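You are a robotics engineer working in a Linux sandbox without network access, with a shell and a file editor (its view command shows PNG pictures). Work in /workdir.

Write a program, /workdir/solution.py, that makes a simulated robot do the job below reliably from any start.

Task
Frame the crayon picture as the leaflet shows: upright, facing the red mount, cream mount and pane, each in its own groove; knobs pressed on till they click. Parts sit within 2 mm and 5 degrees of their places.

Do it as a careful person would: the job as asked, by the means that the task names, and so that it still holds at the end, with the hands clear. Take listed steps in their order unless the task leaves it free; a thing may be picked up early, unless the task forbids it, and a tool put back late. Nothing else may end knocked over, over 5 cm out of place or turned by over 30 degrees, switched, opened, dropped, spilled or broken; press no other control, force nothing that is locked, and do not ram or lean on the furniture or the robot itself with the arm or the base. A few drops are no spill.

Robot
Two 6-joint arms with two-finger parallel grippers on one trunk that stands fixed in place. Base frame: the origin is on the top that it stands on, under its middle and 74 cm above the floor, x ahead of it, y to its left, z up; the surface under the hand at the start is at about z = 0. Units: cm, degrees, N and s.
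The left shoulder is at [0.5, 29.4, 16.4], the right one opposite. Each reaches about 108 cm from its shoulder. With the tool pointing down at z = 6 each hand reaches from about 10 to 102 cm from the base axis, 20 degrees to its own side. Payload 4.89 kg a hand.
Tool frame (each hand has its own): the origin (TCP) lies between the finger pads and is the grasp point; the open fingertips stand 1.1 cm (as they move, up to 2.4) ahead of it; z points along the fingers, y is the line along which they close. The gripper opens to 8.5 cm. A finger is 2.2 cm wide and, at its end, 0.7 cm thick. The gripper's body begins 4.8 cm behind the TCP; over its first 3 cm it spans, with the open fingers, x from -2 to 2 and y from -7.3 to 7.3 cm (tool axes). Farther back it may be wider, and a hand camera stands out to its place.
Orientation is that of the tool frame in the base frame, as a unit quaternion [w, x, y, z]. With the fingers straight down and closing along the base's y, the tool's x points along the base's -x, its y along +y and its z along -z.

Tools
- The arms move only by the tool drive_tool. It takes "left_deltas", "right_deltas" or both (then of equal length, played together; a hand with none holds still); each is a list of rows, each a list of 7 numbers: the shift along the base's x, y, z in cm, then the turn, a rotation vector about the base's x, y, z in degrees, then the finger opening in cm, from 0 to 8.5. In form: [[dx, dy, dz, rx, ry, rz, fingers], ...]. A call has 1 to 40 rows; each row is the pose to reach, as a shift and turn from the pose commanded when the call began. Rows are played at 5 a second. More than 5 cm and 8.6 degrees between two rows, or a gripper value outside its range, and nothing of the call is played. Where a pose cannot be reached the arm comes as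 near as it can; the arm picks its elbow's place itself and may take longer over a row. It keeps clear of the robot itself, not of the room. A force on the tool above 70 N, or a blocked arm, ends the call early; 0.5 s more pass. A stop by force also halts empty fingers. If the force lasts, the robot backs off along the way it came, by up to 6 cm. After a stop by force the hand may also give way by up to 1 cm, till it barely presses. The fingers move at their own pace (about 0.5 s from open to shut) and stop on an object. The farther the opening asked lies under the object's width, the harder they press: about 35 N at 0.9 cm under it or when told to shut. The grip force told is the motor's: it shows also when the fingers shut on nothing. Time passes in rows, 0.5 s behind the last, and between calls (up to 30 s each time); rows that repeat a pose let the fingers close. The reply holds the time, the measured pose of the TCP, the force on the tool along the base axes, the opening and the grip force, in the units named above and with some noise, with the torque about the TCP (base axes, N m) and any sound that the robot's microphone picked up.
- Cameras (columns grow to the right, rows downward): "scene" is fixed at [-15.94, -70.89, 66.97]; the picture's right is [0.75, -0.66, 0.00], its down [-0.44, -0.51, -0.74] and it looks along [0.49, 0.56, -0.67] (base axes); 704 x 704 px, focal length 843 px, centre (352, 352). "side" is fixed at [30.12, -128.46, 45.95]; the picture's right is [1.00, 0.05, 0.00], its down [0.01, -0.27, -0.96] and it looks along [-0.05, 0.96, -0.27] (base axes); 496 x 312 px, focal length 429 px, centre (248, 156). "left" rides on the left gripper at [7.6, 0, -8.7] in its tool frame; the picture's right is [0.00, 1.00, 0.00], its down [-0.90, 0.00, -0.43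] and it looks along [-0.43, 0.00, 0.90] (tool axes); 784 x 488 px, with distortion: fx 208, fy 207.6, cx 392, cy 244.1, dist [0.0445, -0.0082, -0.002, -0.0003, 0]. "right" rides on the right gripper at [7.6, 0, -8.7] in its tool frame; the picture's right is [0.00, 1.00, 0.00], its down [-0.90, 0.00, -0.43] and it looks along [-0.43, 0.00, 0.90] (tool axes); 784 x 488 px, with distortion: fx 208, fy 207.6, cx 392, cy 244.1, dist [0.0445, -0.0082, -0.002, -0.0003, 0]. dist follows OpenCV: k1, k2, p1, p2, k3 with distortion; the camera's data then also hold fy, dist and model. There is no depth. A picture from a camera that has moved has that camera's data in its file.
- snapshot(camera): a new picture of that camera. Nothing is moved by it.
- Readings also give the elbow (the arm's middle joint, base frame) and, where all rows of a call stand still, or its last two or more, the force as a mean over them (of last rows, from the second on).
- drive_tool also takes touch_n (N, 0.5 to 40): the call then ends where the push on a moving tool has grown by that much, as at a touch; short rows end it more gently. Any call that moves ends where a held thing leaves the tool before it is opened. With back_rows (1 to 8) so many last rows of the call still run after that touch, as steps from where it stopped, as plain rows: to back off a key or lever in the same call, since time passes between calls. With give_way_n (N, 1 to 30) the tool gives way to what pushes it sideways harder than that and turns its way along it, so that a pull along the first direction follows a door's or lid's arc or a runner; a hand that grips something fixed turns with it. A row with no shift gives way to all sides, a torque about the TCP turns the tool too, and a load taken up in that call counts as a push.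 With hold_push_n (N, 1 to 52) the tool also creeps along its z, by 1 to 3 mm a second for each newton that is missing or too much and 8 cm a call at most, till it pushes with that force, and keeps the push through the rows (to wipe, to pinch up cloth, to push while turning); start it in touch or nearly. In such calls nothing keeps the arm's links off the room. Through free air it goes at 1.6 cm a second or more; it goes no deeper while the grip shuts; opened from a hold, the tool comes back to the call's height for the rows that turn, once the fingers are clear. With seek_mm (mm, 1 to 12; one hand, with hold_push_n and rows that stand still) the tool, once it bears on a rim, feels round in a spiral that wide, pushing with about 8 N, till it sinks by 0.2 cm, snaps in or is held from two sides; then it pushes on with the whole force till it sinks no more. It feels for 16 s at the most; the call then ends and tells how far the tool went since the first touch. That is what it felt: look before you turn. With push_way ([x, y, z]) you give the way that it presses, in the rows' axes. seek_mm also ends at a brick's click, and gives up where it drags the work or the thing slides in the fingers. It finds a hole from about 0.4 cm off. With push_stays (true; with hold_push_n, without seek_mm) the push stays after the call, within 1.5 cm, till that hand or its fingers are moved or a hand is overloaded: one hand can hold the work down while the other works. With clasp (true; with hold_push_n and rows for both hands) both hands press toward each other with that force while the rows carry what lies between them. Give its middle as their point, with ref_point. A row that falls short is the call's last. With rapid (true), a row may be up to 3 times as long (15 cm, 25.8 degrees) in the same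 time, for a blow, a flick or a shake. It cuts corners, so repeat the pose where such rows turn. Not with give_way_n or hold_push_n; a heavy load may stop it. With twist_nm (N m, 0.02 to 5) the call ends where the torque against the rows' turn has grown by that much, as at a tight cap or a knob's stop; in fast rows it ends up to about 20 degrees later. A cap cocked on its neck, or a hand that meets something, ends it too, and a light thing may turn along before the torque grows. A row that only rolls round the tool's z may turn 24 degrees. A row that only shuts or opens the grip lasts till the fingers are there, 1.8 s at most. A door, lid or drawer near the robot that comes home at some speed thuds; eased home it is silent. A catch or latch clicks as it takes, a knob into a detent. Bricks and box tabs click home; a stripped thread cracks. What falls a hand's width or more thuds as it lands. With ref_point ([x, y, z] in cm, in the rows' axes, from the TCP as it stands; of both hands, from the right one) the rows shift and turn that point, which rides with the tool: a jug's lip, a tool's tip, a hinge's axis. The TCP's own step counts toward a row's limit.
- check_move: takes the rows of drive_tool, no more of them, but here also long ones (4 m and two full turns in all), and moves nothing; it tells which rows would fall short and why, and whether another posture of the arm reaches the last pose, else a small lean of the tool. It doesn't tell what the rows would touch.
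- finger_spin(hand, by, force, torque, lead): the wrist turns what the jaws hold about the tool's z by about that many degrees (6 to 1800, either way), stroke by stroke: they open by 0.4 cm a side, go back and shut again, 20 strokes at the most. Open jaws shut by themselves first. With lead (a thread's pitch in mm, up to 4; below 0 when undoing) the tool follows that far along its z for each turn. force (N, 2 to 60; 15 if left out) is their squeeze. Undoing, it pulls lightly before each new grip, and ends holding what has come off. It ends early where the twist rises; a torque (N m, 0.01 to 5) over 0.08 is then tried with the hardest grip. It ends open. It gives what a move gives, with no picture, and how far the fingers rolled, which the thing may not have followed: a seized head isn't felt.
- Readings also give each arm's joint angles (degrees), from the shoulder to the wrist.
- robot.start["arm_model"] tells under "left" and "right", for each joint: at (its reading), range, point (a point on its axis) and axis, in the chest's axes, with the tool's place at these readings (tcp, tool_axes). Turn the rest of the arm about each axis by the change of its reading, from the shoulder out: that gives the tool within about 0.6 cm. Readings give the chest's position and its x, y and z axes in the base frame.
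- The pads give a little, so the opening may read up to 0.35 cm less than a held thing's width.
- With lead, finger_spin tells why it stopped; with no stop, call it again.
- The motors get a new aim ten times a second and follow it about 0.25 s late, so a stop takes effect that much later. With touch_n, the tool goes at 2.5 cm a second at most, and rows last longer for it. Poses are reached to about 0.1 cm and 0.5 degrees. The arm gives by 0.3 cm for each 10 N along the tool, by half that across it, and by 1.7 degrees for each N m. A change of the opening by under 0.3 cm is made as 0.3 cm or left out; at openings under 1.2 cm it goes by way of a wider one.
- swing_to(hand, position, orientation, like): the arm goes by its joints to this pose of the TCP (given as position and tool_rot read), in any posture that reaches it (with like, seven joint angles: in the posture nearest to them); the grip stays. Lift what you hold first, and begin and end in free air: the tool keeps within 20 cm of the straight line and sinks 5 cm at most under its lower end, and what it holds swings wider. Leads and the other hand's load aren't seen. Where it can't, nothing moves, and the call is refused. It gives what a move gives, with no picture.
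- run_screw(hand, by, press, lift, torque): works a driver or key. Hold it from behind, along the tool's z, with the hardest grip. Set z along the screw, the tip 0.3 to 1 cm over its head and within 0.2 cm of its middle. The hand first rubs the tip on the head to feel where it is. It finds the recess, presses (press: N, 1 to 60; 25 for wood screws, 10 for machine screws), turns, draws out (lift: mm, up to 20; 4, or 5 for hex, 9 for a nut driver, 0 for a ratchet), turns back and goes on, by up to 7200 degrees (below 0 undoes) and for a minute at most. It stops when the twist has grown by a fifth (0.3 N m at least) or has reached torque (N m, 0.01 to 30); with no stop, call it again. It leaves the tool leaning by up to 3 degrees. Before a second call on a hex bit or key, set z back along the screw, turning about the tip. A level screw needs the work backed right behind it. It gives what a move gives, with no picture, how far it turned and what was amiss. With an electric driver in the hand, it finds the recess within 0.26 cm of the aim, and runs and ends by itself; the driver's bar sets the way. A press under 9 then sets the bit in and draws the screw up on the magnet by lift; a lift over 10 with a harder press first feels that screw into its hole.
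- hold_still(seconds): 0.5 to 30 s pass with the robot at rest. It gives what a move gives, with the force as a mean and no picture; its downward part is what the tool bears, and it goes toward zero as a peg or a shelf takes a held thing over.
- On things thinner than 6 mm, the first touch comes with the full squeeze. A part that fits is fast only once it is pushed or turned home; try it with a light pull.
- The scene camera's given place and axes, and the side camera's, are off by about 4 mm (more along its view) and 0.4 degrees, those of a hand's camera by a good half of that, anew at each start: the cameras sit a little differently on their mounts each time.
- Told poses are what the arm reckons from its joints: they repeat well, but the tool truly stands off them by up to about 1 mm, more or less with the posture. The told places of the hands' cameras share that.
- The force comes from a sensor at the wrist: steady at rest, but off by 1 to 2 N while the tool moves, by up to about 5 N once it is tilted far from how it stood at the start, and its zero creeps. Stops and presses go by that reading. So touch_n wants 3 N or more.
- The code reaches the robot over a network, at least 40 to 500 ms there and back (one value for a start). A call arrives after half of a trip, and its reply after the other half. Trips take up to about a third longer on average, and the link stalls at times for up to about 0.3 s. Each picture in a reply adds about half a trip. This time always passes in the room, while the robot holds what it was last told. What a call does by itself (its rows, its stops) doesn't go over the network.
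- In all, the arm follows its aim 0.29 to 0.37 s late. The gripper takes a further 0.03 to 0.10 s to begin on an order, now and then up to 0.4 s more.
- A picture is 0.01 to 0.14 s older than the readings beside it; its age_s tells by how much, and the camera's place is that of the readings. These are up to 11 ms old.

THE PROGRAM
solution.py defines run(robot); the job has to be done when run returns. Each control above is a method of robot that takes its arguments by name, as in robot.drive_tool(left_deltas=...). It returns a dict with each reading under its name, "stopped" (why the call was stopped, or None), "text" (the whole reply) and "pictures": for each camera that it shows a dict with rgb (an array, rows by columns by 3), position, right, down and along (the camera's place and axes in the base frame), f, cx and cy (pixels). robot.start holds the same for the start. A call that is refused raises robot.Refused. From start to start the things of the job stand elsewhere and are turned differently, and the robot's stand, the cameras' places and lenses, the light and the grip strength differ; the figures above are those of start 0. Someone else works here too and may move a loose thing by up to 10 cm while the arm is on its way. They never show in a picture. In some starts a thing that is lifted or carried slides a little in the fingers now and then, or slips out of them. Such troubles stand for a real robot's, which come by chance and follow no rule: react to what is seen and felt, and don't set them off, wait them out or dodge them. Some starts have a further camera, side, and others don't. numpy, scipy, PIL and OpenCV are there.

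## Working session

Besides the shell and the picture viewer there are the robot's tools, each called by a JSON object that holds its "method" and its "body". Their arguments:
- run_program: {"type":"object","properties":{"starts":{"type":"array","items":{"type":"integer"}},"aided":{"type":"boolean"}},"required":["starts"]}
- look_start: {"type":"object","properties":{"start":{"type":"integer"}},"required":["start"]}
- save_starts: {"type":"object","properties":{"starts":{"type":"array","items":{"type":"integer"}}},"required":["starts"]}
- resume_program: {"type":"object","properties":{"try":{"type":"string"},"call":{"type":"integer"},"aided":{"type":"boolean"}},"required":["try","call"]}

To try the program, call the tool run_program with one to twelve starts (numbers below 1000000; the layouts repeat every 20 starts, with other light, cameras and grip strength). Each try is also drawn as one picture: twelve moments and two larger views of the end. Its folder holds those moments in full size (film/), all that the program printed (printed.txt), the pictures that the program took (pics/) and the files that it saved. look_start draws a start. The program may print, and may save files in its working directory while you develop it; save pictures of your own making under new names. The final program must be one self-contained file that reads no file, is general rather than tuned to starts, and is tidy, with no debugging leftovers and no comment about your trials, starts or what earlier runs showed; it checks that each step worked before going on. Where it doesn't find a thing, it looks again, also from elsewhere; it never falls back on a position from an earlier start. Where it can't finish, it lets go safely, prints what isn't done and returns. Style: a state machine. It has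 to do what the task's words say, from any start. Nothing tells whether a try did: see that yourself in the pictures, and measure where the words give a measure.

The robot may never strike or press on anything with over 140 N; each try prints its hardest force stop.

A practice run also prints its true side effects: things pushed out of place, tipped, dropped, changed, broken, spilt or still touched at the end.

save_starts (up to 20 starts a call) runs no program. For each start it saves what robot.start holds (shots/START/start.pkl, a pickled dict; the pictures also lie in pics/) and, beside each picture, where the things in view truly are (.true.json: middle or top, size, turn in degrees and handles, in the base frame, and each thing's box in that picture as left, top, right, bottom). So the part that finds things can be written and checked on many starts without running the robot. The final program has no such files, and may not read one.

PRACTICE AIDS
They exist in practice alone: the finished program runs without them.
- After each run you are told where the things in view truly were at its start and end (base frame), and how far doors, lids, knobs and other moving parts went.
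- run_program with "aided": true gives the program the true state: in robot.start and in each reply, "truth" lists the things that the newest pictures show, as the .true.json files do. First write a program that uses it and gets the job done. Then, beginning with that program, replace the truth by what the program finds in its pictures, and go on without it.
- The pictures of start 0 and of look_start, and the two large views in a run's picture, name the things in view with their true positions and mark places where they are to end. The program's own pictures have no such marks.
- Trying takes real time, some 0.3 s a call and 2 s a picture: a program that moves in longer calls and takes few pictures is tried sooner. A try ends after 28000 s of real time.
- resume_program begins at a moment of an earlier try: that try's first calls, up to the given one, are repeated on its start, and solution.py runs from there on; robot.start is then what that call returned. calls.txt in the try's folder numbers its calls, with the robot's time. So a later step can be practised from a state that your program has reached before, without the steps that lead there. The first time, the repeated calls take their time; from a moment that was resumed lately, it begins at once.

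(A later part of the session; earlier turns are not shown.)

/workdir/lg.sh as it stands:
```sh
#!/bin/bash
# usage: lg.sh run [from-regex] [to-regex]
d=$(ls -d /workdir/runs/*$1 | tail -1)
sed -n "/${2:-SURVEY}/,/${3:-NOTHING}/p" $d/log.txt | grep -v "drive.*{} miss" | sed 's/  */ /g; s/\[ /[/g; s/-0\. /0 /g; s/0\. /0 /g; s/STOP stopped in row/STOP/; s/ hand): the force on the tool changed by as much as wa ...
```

```bash
cd /workdir && W=230 ./lg.sh 048_start319 "== APPROACH knob" "FOUND" | head -70
```

```text
 659.7 == APPROACH knob right call 246 cpu 53
 673.1 fit#443 board [68] 0.93 moved [0.01 0.01 0 0 0 -0.03]
 673.1 fit#446 knob [68] 0.82 moved [0 0.01 0 0 0 0 ]
 678.8 drive right {'touch_n': 5} miss [0.02 0.01 -0.07 -0.28 0.23 -0.31] F [-0.2 -0.6 -0.3] open 4.54 
 681.6 == GRASP knob right call 253 cpu 53
 683.2 rest [-0.4 0 0.5]
 690.8 drive right {'touch_n': 15} rel [-25.21 -21.91 -12.69 -0.14 -0.13 -69.77] F [-0.4 -0.6 -0.9] open 0.00 STOP 8 (right hand): the held thing left the tool; the commanded pose is now the 
 693.5 drive right {'touch_n': 15} rel [-25.21 -21.91 -13.32 -0.14 -0.13 -69.77] F [-1.2 -0.6 0.7] open 0.00 STOP 8 (right) touch
 696.0 !! TROUBLE the knob does not come free
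 696.0 == RECOVER knob right call 259 cpu 53
 699.1 drive right {'touch_n': 15} miss [0 0 0.02 0 0 0 ] F [-0.7 -0.9 -1.4] open 4.61 
 703.5 drive right {'touch_n': 15} miss [0.02 0.03 0 0 0 0 ] F [-0.1 -0.4 -1.7] open 4.61 
 703.5 == SEARCH knob right call 261 cpu 53
 729.0 fit#450 foot [70, 71, 72, 73] 0.85 moved [-0.02 0.09 0 0 0 0.2 ]
 729.0 fit#453 foot [70, 71, 72, 73] 0.85 moved [-0.35 -0.67 0 0 0 0.2 ]
 729.0 fit#456 foot [70, 71, 72, 73] 0.45 moved [-0.46 -0.89 0 0 0 0.13]
 729.0 fit#459 foot [70, 71, 72, 73] 0.35 moved [-0.54 0.07 0 0 0 -1.8 ]
 729.0 fit#462 foot [70, 71, 72, 73] 0.36 moved [-0.2 -0.12 0 0 0 1.21]
 729.0 fit#465 foot [70, 71, 72, 73] 0.27 moved [0.36 -0.07 0 0 0 0.41]
 729.0 fit#468 leaflet [70, 71, 72, 73] 0.85 moved [-0.13 0.21 0 0 0 0.03]
 729.0 fit#471 leaflet [70, 71, 72, 73] 0.85 moved [-0.6 0.33 0 0 0 0.02]
 729.0 fit#474 leaflet [70, 71, 72, 73] 0.41 moved [-0.45 -0.7 0 0 0 2.92]
 729.0 fit#477 leaflet [70, 71, 72, 73] 0.31 moved [0.33 0.93 0 0 0 3.16]
 729.0 fit#480 leaflet [70, 71, 72, 73] 0.27 moved [0.33 0.53 0 0 0 -6.06]
 729.0 fit#483 leaflet [70, 71, 72, 73] 0.27 moved [0.21 0.05 0 0 0 -1.05]
 729.0 fit#486 board [70, 71, 72, 73] 0.91 moved [-0.06 -0.04 0 0 0 -0.04]
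 729.0 fit#489 board [70, 71, 72, 73] 0.91 moved [0.28 -0.2 0 0 0 -3.04]
 729.0 fit#492 board [70, 71, 72, 73] 0.50 moved [-0.08 -0.35 0 0 0 -2.95]
 729.0 fit#495 board [70, 71, 72, 73] 0.91 moved [0.01 -0.02 0 0 0 0.05]
 729.0 fit#498 board [70, 71, 72, 73] 0.91 moved [0.41 -0.15 0 0 0 0.04]
 729.0 fit#501 board [70, 71, 72, 73] 0.57 moved [-1.3 -0.52 0 0 0 0.02]
 729.0 fit#504 board [70, 71, 72, 73] 0.55 moved [0.87 -0.74 0 0 0 0.07]
 729.0 fit#507 board [70, 71, 72, 73] 0.61 moved [0.11 -0.36 0 0 0 3.05]
 752.0 fit#509 knob [70, 71, 72, 73, 74, 75, 76] 0.84 moved [0.25 0.17 -0.14 -3.2 1.62 -0.05]
 752.0 fit#511 knob [70, 71, 72, 73, 74, 75, 76] 0.58 moved [0.02 0.18 0.07 0.49 -1.2 0.11]
 752.0 fit#513 knob [70, 71, 72, 73, 74, 75, 76] 0.00 moved [0.06 0.47 -0.09 0.75 -0.2 -0.16]
 752.0 fit#515 knob [70, 71, 72, 73, 74, 75, 76] 0.45 moved [0.18 0.27 0.31 0.2 0.38 -0.27]
 782.5 fit#518 knob [77, 78, 79] 0.85 moved [0.11 -0.34 -0.2 0.28 -1.14 -0.02]
 782.5 fit#521 knob [77, 78, 79] 0.70 moved [0.12 0.33 0.54 1.2 0.81 -0.01]
 782.5 fit#524 knob [77, 78, 79] 0.56 moved [0.12 -0.21 0.33 2.1 -2.88 -0.08]
 782.5 fit#527 knob [77, 78, 79] 0.58 moved [-0.05 -0.36 0.46 -3.94 -1.55 -0.01]
 782.5 fit#530 knob [77, 78, 79] 0.65 moved [-0.22 -0.33 0.43 -3.94 7. -0.04]
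 782.5 fit#533 knob [77, 78, 79] 0.67 moved [-0.34 -0.32 0.3 -4.46 -6.05 -0.12]
 782.5 fit#536 knob [77, 78, 79] 0.60 moved [-0.27 -0.34 0.11 -5.87 1.52 0.02]
 782.5 fit#539 knob [77, 78, 79] 0.63 moved [-0.25 -0.34 -0.08 -7.31 -3.14 -0.06]
 782.5 fit#542 knob [77, 78, 79] 0.64 moved [-0.11 -0.33 -0.17 0.67 0.82 0.02]
 782.5 fit#545 knob [77, 78, 79] 0.60 moved [0.04 -0.35 -0.2 -6.68 -0.9 -0.01]
 782.5 fit#548 knob [77, 78, 79] 0.62 moved [0.27 -0.28 -0.14 -8.1 2.86 -0.07]
 782.5 fit#551 knob [77, 78, 79] 0.64 moved [0.3 -0.3 0.02 -10.53 -4.56 0.09]
 782.5 fit#554 knob [77, 78, 79] 0.52 moved [0.28 -0.3 0.13 -5.33 -0.78 0.18]
 782.5 fit#557 knob [77, 78, 79] 0.53 moved [0.28 -0.2 0.25 4.99 -3.42 0 ]
 782.5 FOUND knob [27.69 -36.71 2.65] z axis [-0.02 0 1. ] y axis [0 1. 0.] []
 782.5 == APPROACH knob right call 285 cpu 81
 801.2 fit#559 knob [80] 0.86 moved [-0.03 -0.03 0 0 0 0 ]
 806.8 drive right {'touch_n': 5} miss [-0.01 0.03 -0.03 -0.28 0.04 0.09] F [-0.2 -0.4 0 ] open 4.61 
 806.8 == GRASP knob right call 292 cpu 82
 809.5 rest [0 -0.2 0.1]
 816.7 drive right {'touch_n': 15} rel [-24.84 -22.63 -12.73 -0.39 -1.13 11.36] F [-0.3 0.2 -2.6] open 2.21 
 818.4 rest [-0.3 -0.1 -2.4]
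 820.5 drive right {'touch_n': 15} rel [-24.83 -22.64 -12.19 -0.5 -1.11 11.37] F [0 -0.5 -1.4] open 2.21 
 820.5 == CARRY knob right call 298 cpu 82
 830.5 fit#563 board [82] 0.92 moved [-0.01 -0.05 0 0 0 0.04]
 837.6 == ALIGN knob right call 302 cpu 83
 837.6 fit#566 foot [83, 84] 0.83 moved [0 -0.09 0.03 0 0 -0.13]
 837.6 fit#569 knob [83, 84] 0.82 moved [-0.01 -0.01 0.02 0 0 0 ]
 837.6 fit#572 knob [83, 84] 0.28 moved [0.1 0 -0.02 0 0 0 ]
 837.6 joint#573 [83, 84] foot 0.81 [0.08 0 -0.09 0.01 0 0.07] | knob 0.81 [0.02 0 -0.02 0 0 0 ] | post 0.68 [-0.01 0.01 0 -0.01 0 0.09] | post 0.65 [0 -0.01 -0.01 0.05 -0.01 0 ] | rail 0.76 [-0.04 -0.04 0 0.02 -0.01 -0.08] off [-
 845.1 drive right {'touch_n': 3} rel [0.01 -0.04 1.66 0.01 -0.46 -0.15] F [-0.1 0.4 -0.7] open 2.21 
 845.1 == INSERT knob right call 306 cpu 84
 849.7 drive right {'touch_n': 10} rel [0.01 -0.01 0.38 0.01 -0.46 -0.15] F [-0.4 0.9 -0.4] open 2.21 
```

```bash
cd /workdir && W=230 ./lg.sh 048_start318 "== INSERT rail" "FOUND" | head -70
```

```text
 519.6 == INSERT rail right call 230 cpu 49
 520.8 rest [0.1 -0.4 0.4]
 523.2 drive right {'touch_n': 4} rel [0.07 0.04 2.53 0.13 -0.36 0.06] F [0.8 -0.5 0.4] open 3.61 
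 524.4 rest [0.7 -0.4 0.3]
 525.8 drive right {'touch_n': 4} rel [0.05 0.03 2.33 0.13 -0.36 0.06] F [0.8 -0.1 0.4] open 3.61 
 527.0 rest [0.8 -0.2 0.5]
 528.1 drive right {'touch_n': 4} rel [0.05 0.03 2.33 0.13 -0.36 0.06] F [0.5 -0.1 0.7] open 3.61 
 529.4 rest [0.6 -0.3 0.4]
 530.9 drive right {'touch_n': 4} rel [0.05 0.03 2.14 0.13 -0.25 0.06] F [0.2 -0.2 1.9] open 3.61 
 532.1 rest [0.2 0.1 2.1]
 534.1 drive right {'touch_n': 12} rel [-0.01 0.05 1.8 0.24 -0.82 0.06] F [0.7 -0.1 3.5] open 3.61 
 536.2 drive right {'touch_n': 12} rel [-0.03 0.04 0.98 0.35 -0.6 0.06] F [0.1 0 1.2] open 3.61 STOP 7 (right) touch
 536.2 == RELEASE rail right call 241 cpu 49
 540.1 == VERIFY rail right call 243 cpu 49
 540.1 fit#380 foot [66, 67] 0.74 moved [-0.06 0.36 -0.06 0 0 0.03]
 540.1 fit#382 rail [66, 67] 0.35 moved [0.04 -0.07 0 0.01 0.01 0.86]
 540.1 fit#384 rail [66, 67] 0.42 moved [-0.01 -0.1 -0.03 0.13 0.13 -1.06]
 540.1 fit#386 rail [66, 67] 0.38 moved [0.03 -0.2 -0.09 -0.05 -0.36 -0.99]
 540.1 !! TROUBLE the rail is not where it was
 540.1 == RECOVER rail right call 245 cpu 49
 540.1 == SEARCH rail right call 245 cpu 49
 564.4 fit#389 foot [68, 69, 70, 71] 0.63 moved [0.06 -0.02 0 0 0 0.15]
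 564.4 fit#392 foot [68, 69, 70, 71] 0.67 moved [-0.03 -0.22 0 0 0 0.13]
 564.4 fit#395 foot [68, 69, 70, 71] 0.30 moved [0.17 -0.2 0 0 0 0.23]
 564.4 fit#398 leaflet [68, 69, 70, 71] 0.88 moved [0.08 -0.18 0 0 0 -0.03]
 564.4 fit#401 leaflet [68, 69, 70, 71] 0.88 moved [-0.21 0.28 0 0 0 -0.03]
 564.4 fit#404 leaflet [68, 69, 70, 71] 0.35 moved [-0.37 -0.57 0 0 0 2.98]
 564.4 fit#407 leaflet [68, 69, 70, 71] 0.34 moved [0.49 -0.93 0 0 0 2.98]
 564.4 fit#410 leaflet [68, 69, 70, 71] 0.17 moved [-0.6 0.67 0 0 0 3.05]
 564.4 fit#413 leaflet [68, 69, 70, 71] 0.36 moved [0.36 0.06 0 0 0 0.21]
 564.4 fit#416 board [68, 69, 70, 71] 0.91 moved [-0.04 -0.02 0 0 0 -0.03]
 564.4 fit#419 board [68, 69, 70, 71] 0.91 moved [0.24 -0.33 0 0 0 -0.03]
 564.4 fit#422 board [68, 69, 70, 71] 0.44 moved [-0.28 -0.25 0 0 0 -0.06]
 564.4 fit#425 board [68, 69, 70, 71] 0.84 moved [0.06 0.21 0 0 0 -0.04]
 564.4 fit#428 board [68, 69, 70, 71] 0.84 moved [0.44 -0.47 0 0 0 -0.04]
 564.4 fit#431 board [68, 69, 70, 71] 0.52 moved [0.11 -0.39 0 0 0 -3.01]
 564.4 fit#434 board [68, 69, 70, 71] 0.58 moved [0.63 -0.61 0 0 0 0.03]
 564.4 fit#437 board [68, 69, 70, 71] 0.52 moved [0.13 -0.58 0 0 0 -0.04]
 564.4 fit#439 rail [68, 69, 70, 71] 0.34 moved [0.03 0.02 0.1 0.06 -0.01 0.45]
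 584.8 fit#441 rail [68, 69, 70, 71, 72, 73, 74] 0.38 moved [-0.02 0.02 0.06 -2.76 -0.32 0.12]
 584.8 fit#443 rail [68, 69, 70, 71, 72, 73, 74] 0.23 moved [-0.03 -0.1 -0.13 1.54 1.38 -1.76]
 584.8 fit#445 rail [68, 69, 70, 71, 72, 73, 74] 0.24 moved [-0.14 0.03 -0.06 -2.66 -0.33 0.48]
 584.8 fit#447 rail [68, 69, 70, 71, 72, 73, 74] 0.16 moved [0.17 -0.03 -0.04 0.65 0.09 0.34]
 584.8 fit#449 rail [68, 69, 70, 71, 72, 73, 74] 0.19 moved [0.02 0 0.02 1.34 -0.24 0.16]
 584.8 fit#451 rail [68, 69, 70, 71, 72, 73, 74] 0.25 moved [0.04 0.08 0.05 0.75 -0.03 0.14]
 584.8 fit#453 rail [68, 69, 70, 71, 72, 73, 74] 0.03 moved [0.05 0.21 0.07 -0.47 0.11 0.38]
 628.1 fit#456 rail [75, 76, 77] 0.75 moved [-0.33 -0.31 0.24 -0.58 -2.7 -2.68]
 628.1 fit#459 rail [75, 76, 77] 0.75 moved [0 0.08 -0.1 -4.98 0.26 -0.13]
 628.1 fit#461 rail [75, 76, 77] 0.75 moved [0 0 0 -0.02 0 0 ]
 628.1 FOUND rail [26.61 12.7 16.89] z axis [-0.13 -0.01 0.99] y axis [-0.05 1. 0 ] []
 672.3 == INSERT rail left call 291 cpu 98
 673.5 rest [0.2 -0.4 0.1]
 675.7 drive left {'touch_n': 4} rel [-0.02 0.01 2.53 0.32 0.11 0.06] F [0 0.1 -0.1] open 3.56 
 676.9 rest [-0.2 0 -0.1]
 678.3 drive left {'touch_n': 4} rel [-0.02 0.01 2.42 0.32 0.11 0.06] F [-0.3 0.1 -0.2] open 3.56 
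 679.5 rest [-0.3 0.1 0 ]
 681.1 drive left {'touch_n': 4} rel [-0.03 0.01 2.25 0.32 0.11 0.06] F [-0.5 0 -0.1] open 3.56 
 682.3 rest [-0.6 -0.2 0 ]
 683.6 drive left {'touch_n': 4} rel [0 0 2.1 0.32 0.11 0.06] F [-0.6 -0.3 0.1] open 3.56 
 684.9 rest [-0.6 0 0.3]
 686.6 drive left {'touch_n': 12} rel [-0.03 0.01 1.8 0.32 0.11 0.06] F [-0.5 -0.4 -0.1] open 3.56 
 688.6 drive left {'touch_n': 12} rel [-0.01 0 0.26 0.32 0.11 0.06] F [-0.2 -0.4 0 ] open 3.56 
 691.6 drive left {'touch_n': 12} rel [0.01 -0.04 0.03 0.32 0.22 0.06] F [-0.5 -0.4 1.7] open 3.56 STOP 12 (left) touch
 691.6 == RELEASE rail left call 303 cpu 98
 695.6 == VERIFY rail left call 305 cpu 98
 695.6 fit#487 foot [85, 86] 0.83 moved [-0.13 -0.01 0.09 0 0 0.06]
 695.6 fit#489 rail [85, 86] 0.78 moved [0.09 -0.01 0.01 0.04 -0.05 -0.06]
 695.6 fit#491 rail [85, 86] 0.78 moved [0.1 -0.02 -0.26 0.07 0.04 -0.03]
 695.6 fit#493 rail [85, 86] 0.29 moved [0.15 -0.06 0.41 -0.37 0.48 0.04]
 695.6 misfit rail [0.09 -0.01 0.01 0.04 -0.05 -0.06]
```

```bash
cd /workdir && W=330 ./lg.sh 048_start318 "== APPROACH rail" "== INSERT rail" | head -50
```

```text
 477.7 == APPROACH rail right call 207 cpu 45
 486.4 fit#350 board [59] 0.75 moved [0.07 0 0 0 0 0.19]
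 486.4 fit#353 rail [59] 0.80 moved [-0.1 -0.01 -0.02 0 0 -0.14]
 490.5 drive right {'touch_n': 5} miss [-0.02 -0.02 0 -0.22 0.24 0.06] F [0.5 0 0.8] open 6.05 
 490.5 == GRASP rail right call 213 cpu 46
 492.0 rest [0.4 0 0.9]
 497.9 drive right {'touch_n': 15} rel [6.15 -24.7 -10.5 -0.15 -0.29 -8.14] F [0.5 0.2 -0.9] open 3.61 
 499.1 rest [0.5 0.1 -0.6]
 500.7 drive right {'touch_n': 15} rel [6.16 -24.71 -10.04 -0.15 -0.29 -8.14] F [0.5 -0.2 -0.6] open 3.61 
 500.7 == CARRY rail right call 219 cpu 46
 504.2 fit#357 board [61] 0.92 moved [0.05 0.08 0 0 0 -0.02]
 508.7 == ALIGN rail right call 222 cpu 47
 508.7 fit#360 foot [62, 63] 0.79 moved [0.26 -0.17 -0.04 0 0 -0.17]
 508.7 fit#363 rail [62, 63] 0.64 moved [0.02 -0.01 0.02 0.01 -0.36 -0.25]
 508.7 fit#366 rail [62, 63] 0.52 moved [0.19 0.02 -0.98 0.06 0.44 -0.17]
 508.7 joint#367 [62, 63] foot 0.78 [0.05 -0.06 0.13 0.01 0 0.12] | rail 0.56 [0.02 -0.01 0.14 -0.03 0.71 0.07] | post 0.49 [0 -0.01 0 0 -0.04 -0.04] | post 0.76 [0.01 0.01 0 -0.03 0.01 0.08] off [0.05 -0.38 -0.03 0.11 0.04 -0.04]
 511.3 drive right {'touch_n': 6} rel [0.04 -3.97 5.2 -0.22 0.41 0.25] F [0.4 -0.1 -0.5] open 3.61 
 511.3 fit#370 foot [64, 65] 0.78 moved [-0.16 0.02 -0.04 0 0 -0.12]
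 511.3 fit#373 rail [64, 65] 0.63 moved [0 -0.03 0 -0.05 -0.12 -0.16]
 511.3 fit#376 rail [64, 65] 0.55 moved [0.16 0.02 -0.91 0.1 0.11 -0.18]
 511.3 joint#377 [64, 65] foot 0.76 [-0.01 -0.02 0.07 -0.01 0 -0.04] | rail 0.56 [0.01 0 0.04 0.02 0.06 0.04] | post 0.61 [0 0.03 0.01 -0.1 0 0.1 ] | post 0.85 [0.01 0 0 0.01 0.01 0.08] off [0.17 -0.28 -0.02 0.05 0.14 0.01]
 515.6 drive right {'touch_n': 4} rel [-0.07 -0.01 5.27 0.13 -0.36 0.06] F [0.3 -0.8 0.3] open 3.61 
 519.6 drive right {'touch_n': 3} rel [0.05 0.04 3.09 0.13 -0.36 0.06] F [0.3 -0.6 0.4] open 3.61 
 519.6 == INSERT rail right call 230 cpu 49
 628.1 == APPROACH rail left call 269 cpu 95
 639.5 fit#463 rail [78] 0.79 moved [0 -0.03 -0.05 0.04 0.02 -0.04]
 643.6 drive left {'touch_n': 5} miss [0.03 -0.01 -0.03 0.01 0.22 -0.11] F [-0.1 -0.6 1.5] open 6.05 
 643.6 == GRASP rail left call 275 cpu 95
 645.0 rest [-0.1 -0.4 1.4]
 651.0 drive left {'touch_n': 15} rel [-1.08 -0.29 3.09 0.28 -7.17 -0.1 ] F [0.2 -0.9 0 ] open 3.61 
 652.2 rest [0.3 -0.7 -0.3]
 655.4 drive left {'touch_n': 15} rel [-1.12 -0.31 7.64 0.28 -7.17 -0.1 ] F [-0.2 -0.1 -0.3] open 3.61 
 655.4 == CARRY rail left call 281 cpu 95
 657.5 fit#467 board [80] 0.93 moved [-0.05 0.24 0 0 0 -0.03]
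 662.9 == ALIGN rail left call 284 cpu 96
 662.9 fit#470 foot [81, 82] 0.81 moved [-0.32 -0.15 -0.02 0 0 -0.09]
 662.9 fit#473 rail [81, 82] 0.76 moved [-0.01 0.01 -0.06 0.03 -0.15 -0.06]
 662.9 fit#476 rail [81, 82] 0.38 moved [0.36 -0.01 0.25 0.02 -0.05 -0.06]
 662.9 joint#477 [81, 82] foot 0.82 [-0.03 0 -0.03 0.01 0 0.14] | rail 0.70 [-0.01 0 -0.04 0.06 -0.25 -0.02] | post 0.58 [0.03 -0.03 0 0.08 0.05 0.07] | post 0.81 [0.05 -0.02 0 0.05 0.1 -0.2 ] off [-0.02 0.06 -0.08 -0.14 -0.01 -0.17]
 665.5 drive left {'touch_n': 6} rel [0.04 -4.03 5.18 -0.43 0.13 -0.33] F [0.2 0 0.2] open 3.61 
 665.5 fit#480 foot [83, 84] 0.71 moved [0 0 -0.02 0 0 -0.18]
 665.5 fit#483 rail [83, 84] 0.77 moved [0.02 -0.02 0.11 0.23 0.5 0.05]
 665.5 joint#484 [83, 84] foot 0.71 [-0.08 -0.01 -0.04 0 0.01 0.1 ] | rail 0.75 [-0.01 0 -0.06 0.02 -0.26 -0.01] | post 0.58 [0.04 0 0 0 0.1 0.08] | post 0.82 [0.02 0 0 0.01 0.04 -0.11] off [-0.12 -0.05 -0.11 -0.14 0.17 -0.11]
 669.5 drive left {'touch_n': 4} rel [-0.03 0 5.22 0.32 0.11 0.06] F [0.2 -0.5 -0.2] open 3.56 
 672.3 drive left {'touch_n': 3} rel [-0.01 -0.01 3. 0.32 0.11 0.06] F [0 -0.2 0.1] open 3.56 
 672.3 == INSERT rail left call 291 cpu 98
```

```bash
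cd /workdir && W=260 ./lg.sh 048_start421 "== APPROACH rail" "== SEARCH rail" | head -90
```

```text
 456.0 == APPROACH rail right call 217 cpu 49
 467.3 fit#474 board [63] 0.90 moved [0.05 0 0 0 0 0.06]
 467.3 fit#477 rail [63] 0.86 moved [0.01 0.01 -0.01 0 0 0.08]
 471.4 drive right {'touch_n': 5} miss [0.01 -0.07 -0.02 -0.11 0.01 0.14] F [0.8 -0.6 0.4] open 6.04 
 472.7 == GRASP rail right call 225 cpu 49
 473.9 rest [-0.3 -0.1 0.8]
 479.6 drive right {'touch_n': 15} rel [-14.87 24.01 -10.54 0.02 -0.1 -161.12] F [0.3 0 -0.6] open 3.60 
 480.7 rest [0.6 0.2 -0.5]
 482.2 drive right {'touch_n': 15} rel [-14.86 24.01 -9.99 0.05 -0.26 -161.12] F [0.2 -0.2 -1. ] open 3.60 
 482.2 == CARRY rail right call 231 cpu 50
 485.8 fit#481 board [65] 0.92 moved [0.01 -0.01 0 0 0 -0.03]
 491.6 == ALIGN rail right call 234 cpu 50
 491.6 fit#484 foot [66, 67] 0.87 moved [-0.11 0.37 -0.03 0 0 0.58]
 491.6 fit#487 rail [66, 67] 0.77 moved [-0.01 0.01 -0.09 0.06 0.02 0.17]
 491.6 joint#488 [66, 67] foot 0.86 [0.03 -0.05 -0.13 0 0.01 -0.08] | rail 0.62 [-0.01 0 -0.03 -0.07 -0.01 0 ] | post 0.73 [0.01 0.02 0.01 -0.04 -0.01 0.04] | post 0.65 [-0.01 0.02 -0.01 -0.05 -0.02 -0.09] off [0 0.07 0.24 -0.02 0.1 -0.13]
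 495.3 drive right {'touch_n': 4} rel [0 0.03 5.21 -0.03 0.01 -0.08] F [-0.6 -0.3 0 ] open 3.60 
 498.0 drive right {'touch_n': 3} rel [0.01 0.03 3.03 -0.03 0.01 0.03] F [0.3 -0.2 0.5] open 3.60 
 498.0 == INSERT rail right call 238 cpu 51
 499.1 rest [0.1 -0.1 0.5]
 501.4 drive right {'touch_n': 4} rel [0 0.05 2.76 -0.03 0.01 -0.08] F [-0.4 -0.9 1.7] open 3.60 STOP 8 (right) touch
 503.9 == CARRY rail right call 241 cpu 51
 505.5 fit#491 board [68] 0.87 moved [-0.14 -0.11 0 0 0 -0.08]
 507.2 == ALIGN rail right call 244 cpu 51
 507.2 fit#494 foot [69, 70] 0.87 moved [-0.01 0.08 -0.01 0 0 -0.03]
 507.2 fit#497 rail [69, 70] 0.76 moved [0 0.02 0.01 0.04 0.03 0.11]
 507.2 fit#500 rail [69, 70] 0.43 moved [0.12 0.01 -0.61 0.07 2.09 -0.05]
 507.2 joint#501 [69, 70] foot 0.83 [-0.05 0.07 0.21 0 -0.01 -0.1 ] | rail 0.47 [0.02 0 0.09 0.14 0.16 -0.01] | post 0.61 [-0.02 0 0 0.01 -0.08 0.03] | post 0.63 [-0.02 0 0.02 0 -0.05 -0.12] off [0.38 0.13 0.06 -0.04 0.1 -0.23]
 511.1 drive right {'touch_n': 4} rel [0.01 0 5.2 -0.01 -0.24 0.13] F [-0.2 -1.1 0.2] open 3.60 
 513.8 drive right {'touch_n': 3} rel [0.01 -0.01 3.05 -0.01 -0.24 0.13] F [0.1 -0.2 -0.3] open 3.60 
 513.8 == INSERT rail right call 248 cpu 52
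 514.9 rest [0.2 -0.1 0 ]
 517.2 drive right {'touch_n': 4} rel [0 0 2.53 -0.01 -0.24 0.13] F [-0.2 -0.1 -0.1] open 3.60 
 518.4 rest [-0.2 -0.1 -0.3]
 519.7 drive right {'touch_n': 4} rel [0.02 -0.01 2.45 -0.08 0.1 0.13] F [-0.1 -0.2 2.2] open 3.60 
 520.8 rest [0 -0.4 2.2]
 523.3 == CARRY rail right call 254 cpu 52
 525.4 fit#504 board [71] 0.87 moved [-0.13 -0.14 0 0 0 -0.07]
 527.1 == ALIGN rail right call 257 cpu 53
 527.1 fit#507 foot [72, 73] 0.87 moved [0.04 -0.01 -0.04 0 0 0.13]
 527.1 fit#510 rail [72, 73] 0.77 moved [-0.03 0.02 -0.13 0.09 -0.23 0.06]
 527.1 joint#511 [72, 73] foot 0.87 [0.02 -0.05 -0.13 0.01 0 -0.09] | rail 0.61 [-0.01 0 -0.04 -0.15 -0.02 0.02] | post 0.71 [0.02 0.01 0 -0.02 0.01 -0.01] | post 0.66 [0.02 0.03 -0.01 -0.07 0.02 -0.1 ] off [0.07 0.1 0.25 -0.07 0.15 -0.09]
 529.4 drive right {'touch_n': 6} rel [-0.02 -3.99 5.21 0.26 -0.02 -0.15] F [0.2 -0.1 0.1] open 3.60 
 529.4 fit#514 foot [74, 75] 0.87 moved [-0.01 -0.09 -0.01 0 0 0.01]
 529.4 fit#517 rail [74, 75] 0.74 moved [0.03 0.02 0.09 0.04 0.1 0.05]
 529.4 fit#520 rail [74, 75] 0.27 moved [-0.16 0.02 -0.65 0.06 0.21 0.14]
 529.4 joint#521 [74, 75] foot 0.88 [-0.03 0.05 0.11 -0.01 0 0.04] | rail 0.45 [0.01 0 0.05 0.1 0.1 0 ] | post 0.71 [-0.01 0.02 0.01 -0.03 -0.05 0.01] | post 0.66 [-0.01 -0.03 0 0.05 -0.02 -0.12] off [0.22 0.09 0.12 -0.01 0.08 -0.19]
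 533.4 drive right {'touch_n': 4} rel [0 0.08 5.19 0.06 0.18 0.27] F [0.2 -0.7 -0.2] open 3.60 
 536.1 drive right {'touch_n': 3} rel [0.03 0.09 3. 0.06 0.18 0.27] F [0.5 -0.2 0 ] open 3.60 
 536.1 == INSERT rail right call 264 cpu 55
 537.2 rest [0.6 -0.1 0 ]
 539.4 drive right {'touch_n': 4} rel [0.01 0.07 2.57 0.06 0.18 0.27] F [0.3 0.1 0.8] open 3.60 
 540.5 rest [0.5 0 0.8]
 542.0 drive right {'touch_n': 4} rel [0.01 0.08 2.57 0.06 0.18 0.27] F [0.2 -0.3 1.1] open 3.60 STOP 4 (right) touch
 544.5 == CARRY rail right call 269 cpu 55
 546.6 fit#524 board [76] 0.87 moved [-0.19 -0.12 0 0 0 -0.08]
 548.3 == ALIGN rail right call 272 cpu 55
 548.3 fit#527 foot [77, 78] 0.87 moved [0.03 0.12 -0.03 0 0 0.06]
 548.3 fit#530 rail [77, 78] 0.78 moved [-0.01 0.02 -0.05 0.09 -0.1 0 ]
 548.3 fit#533 rail [77, 78] 0.47 moved [0.11 0 -0.6 0.13 1.13 -0.03]
 548.3 joint#534 [77, 78] foot 0.82 [-0.03 0.05 0.12 0 0 -0.26] | rail 0.49 [0.01 0 0.09 0.07 0.47 0.01] | post 0.62 [-0.02 0.01 0.01 0 -0.07 0.02] | post 0.58 [-0.01 0.02 -0.01 -0.03 -0.01 -0.01] off [0.48 0.22 -0.04 -0.06 0.11 -0.31]
 552.1 drive right {'touch_n': 4} rel [0.02 -0.12 5.24 0.47 0.17 0.28] F [0 0.1 -0.2] open 3.60 
 554.9 drive right {'touch_n': 3} rel [-0.02 -0.12 3.01 0.47 0.17 0.28] F [-0.9 0 -0.3] open 3.60 
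 554.9 == INSERT rail right call 276 cpu 56
 556.1 rest [-0.9 0 -0.1]
 558.2 drive right {'touch_n': 4} rel [-0.03 -0.11 2.53 0.47 0.17 0.28] F [0.2 -0.8 0.6] open 3.60 
 559.4 rest [0 -0.5 0.4]
 560.7 drive right {'touch_n': 4} rel [-0.04 -0.13 2.46 0 0.19 0.28] F [0.6 -0.1 1.6] open 3.60 
 561.8 rest [0.2 -0.3 1.6]
 563.2 drive right {'touch_n': 4} rel [-0.05 -0.12 2.41 0.18 0.46 0.28] F [0.8 -0.1 1.4] open 3.60 STOP 4 (right) touch
 565.7 == CARRY rail right call 283 cpu 56
 567.8 fit#537 board [79] 0.87 moved [-0.14 -0.12 0 0 0 -0.09]
 569.7 == ALIGN rail right call 286 cpu 57
 569.7 fit#540 foot [80, 81] 0.88 moved [0.04 -0.09 -0.04 0 0 0.19]
 569.7 fit#543 rail [80, 81] 0.77 moved [-0.01 0.02 -0.1 0.03 -0.52 -0.06]
 569.7 joint#544 [80, 81] foot 0.87 [0.01 -0.07 -0.17 0.01 0 0.08] | rail 0.61 [-0.01 0 -0.05 -0.13 -0.07 0 ] | post 0.72 [0.02 0 -0.01 0.01 0.03 0.01] | post 0.63 [0.02 0.01 -0.01 -0.03 0.03 -0.06] off [0.02 0.08 0.23 -0.08 0.1 -0.06]
 573.9 drive right {'touch_n': 4} rel [0.03 0.03 5.2 0.19 -0.07 0.56] F [0.1 -1.1 -0.3] open 3.60 
 576.6 drive right {'touch_n': 3} rel [0.04 0.05 3.05 0.19 -0.07 0.56] F [-0.1 -0.5 0 ] open 3.60 
 577.7 == INSERT rail right call 291 cpu 58
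 578.9 rest [0.1 -0.4 -0.6]
 580.8 drive right {'touch_n': 4} rel [0 -0.01 2.79 0.21 -0.18 0.56] F [0 -0.3 1. ] open 3.60 STOP 7 (right) touch
 583.3 == CARRY rail right call 294 cpu 58
 585.4 fit#547 board [82] 0.87 moved [-0.13 -0.1 0 0 0 -0.08]
 587.2 == ALIGN rail right call 297 cpu 59
 587.2 fit#550 foot [83, 84] 0.88 moved [-0.02 -0.05 -0.01 0 0 -0.12]
 587.2 fit#553 rail [83, 84] 0.69 moved [0.04 0.02 0.04 0.08 0.1 -0.05]
 587.2 fit#556 rail [83, 84] 0.33 moved [-0.64 0.01 -0.81 -0.59 -0.21 0.1 ]
 587.2 joint#557 [83, 84] foot 0.76 [-0.05 0.07 0.16 -0.01 0 -0.03] | rail 0.45 [-0.04 0.01 0.11 -0.31 0.15 -0.06] | post 0.58 [-0.03 -0.01 0 0.02 -0.07 -0.08] | post 0.56 [-0.02 0 0 0.02 -0.01 0.04] off [0.48 0.09 -0.19 0.03 0.08 -0.27]
 591.2 drive right {'touch_n': 4} rel [-0.03 -0.03 5.24 0.34 0.07 -0.7 ] F [0.6 0.3 0 ] open 3.60 
 593.9 drive right {'touch_n': 3} rel [-0.03 -0.01 2.98 0.34 0.07 -0.7 ] F [0.2 -0.1 -0.6] open 3.60 
 593.9 == INSERT rail right call 301 cpu 60
```

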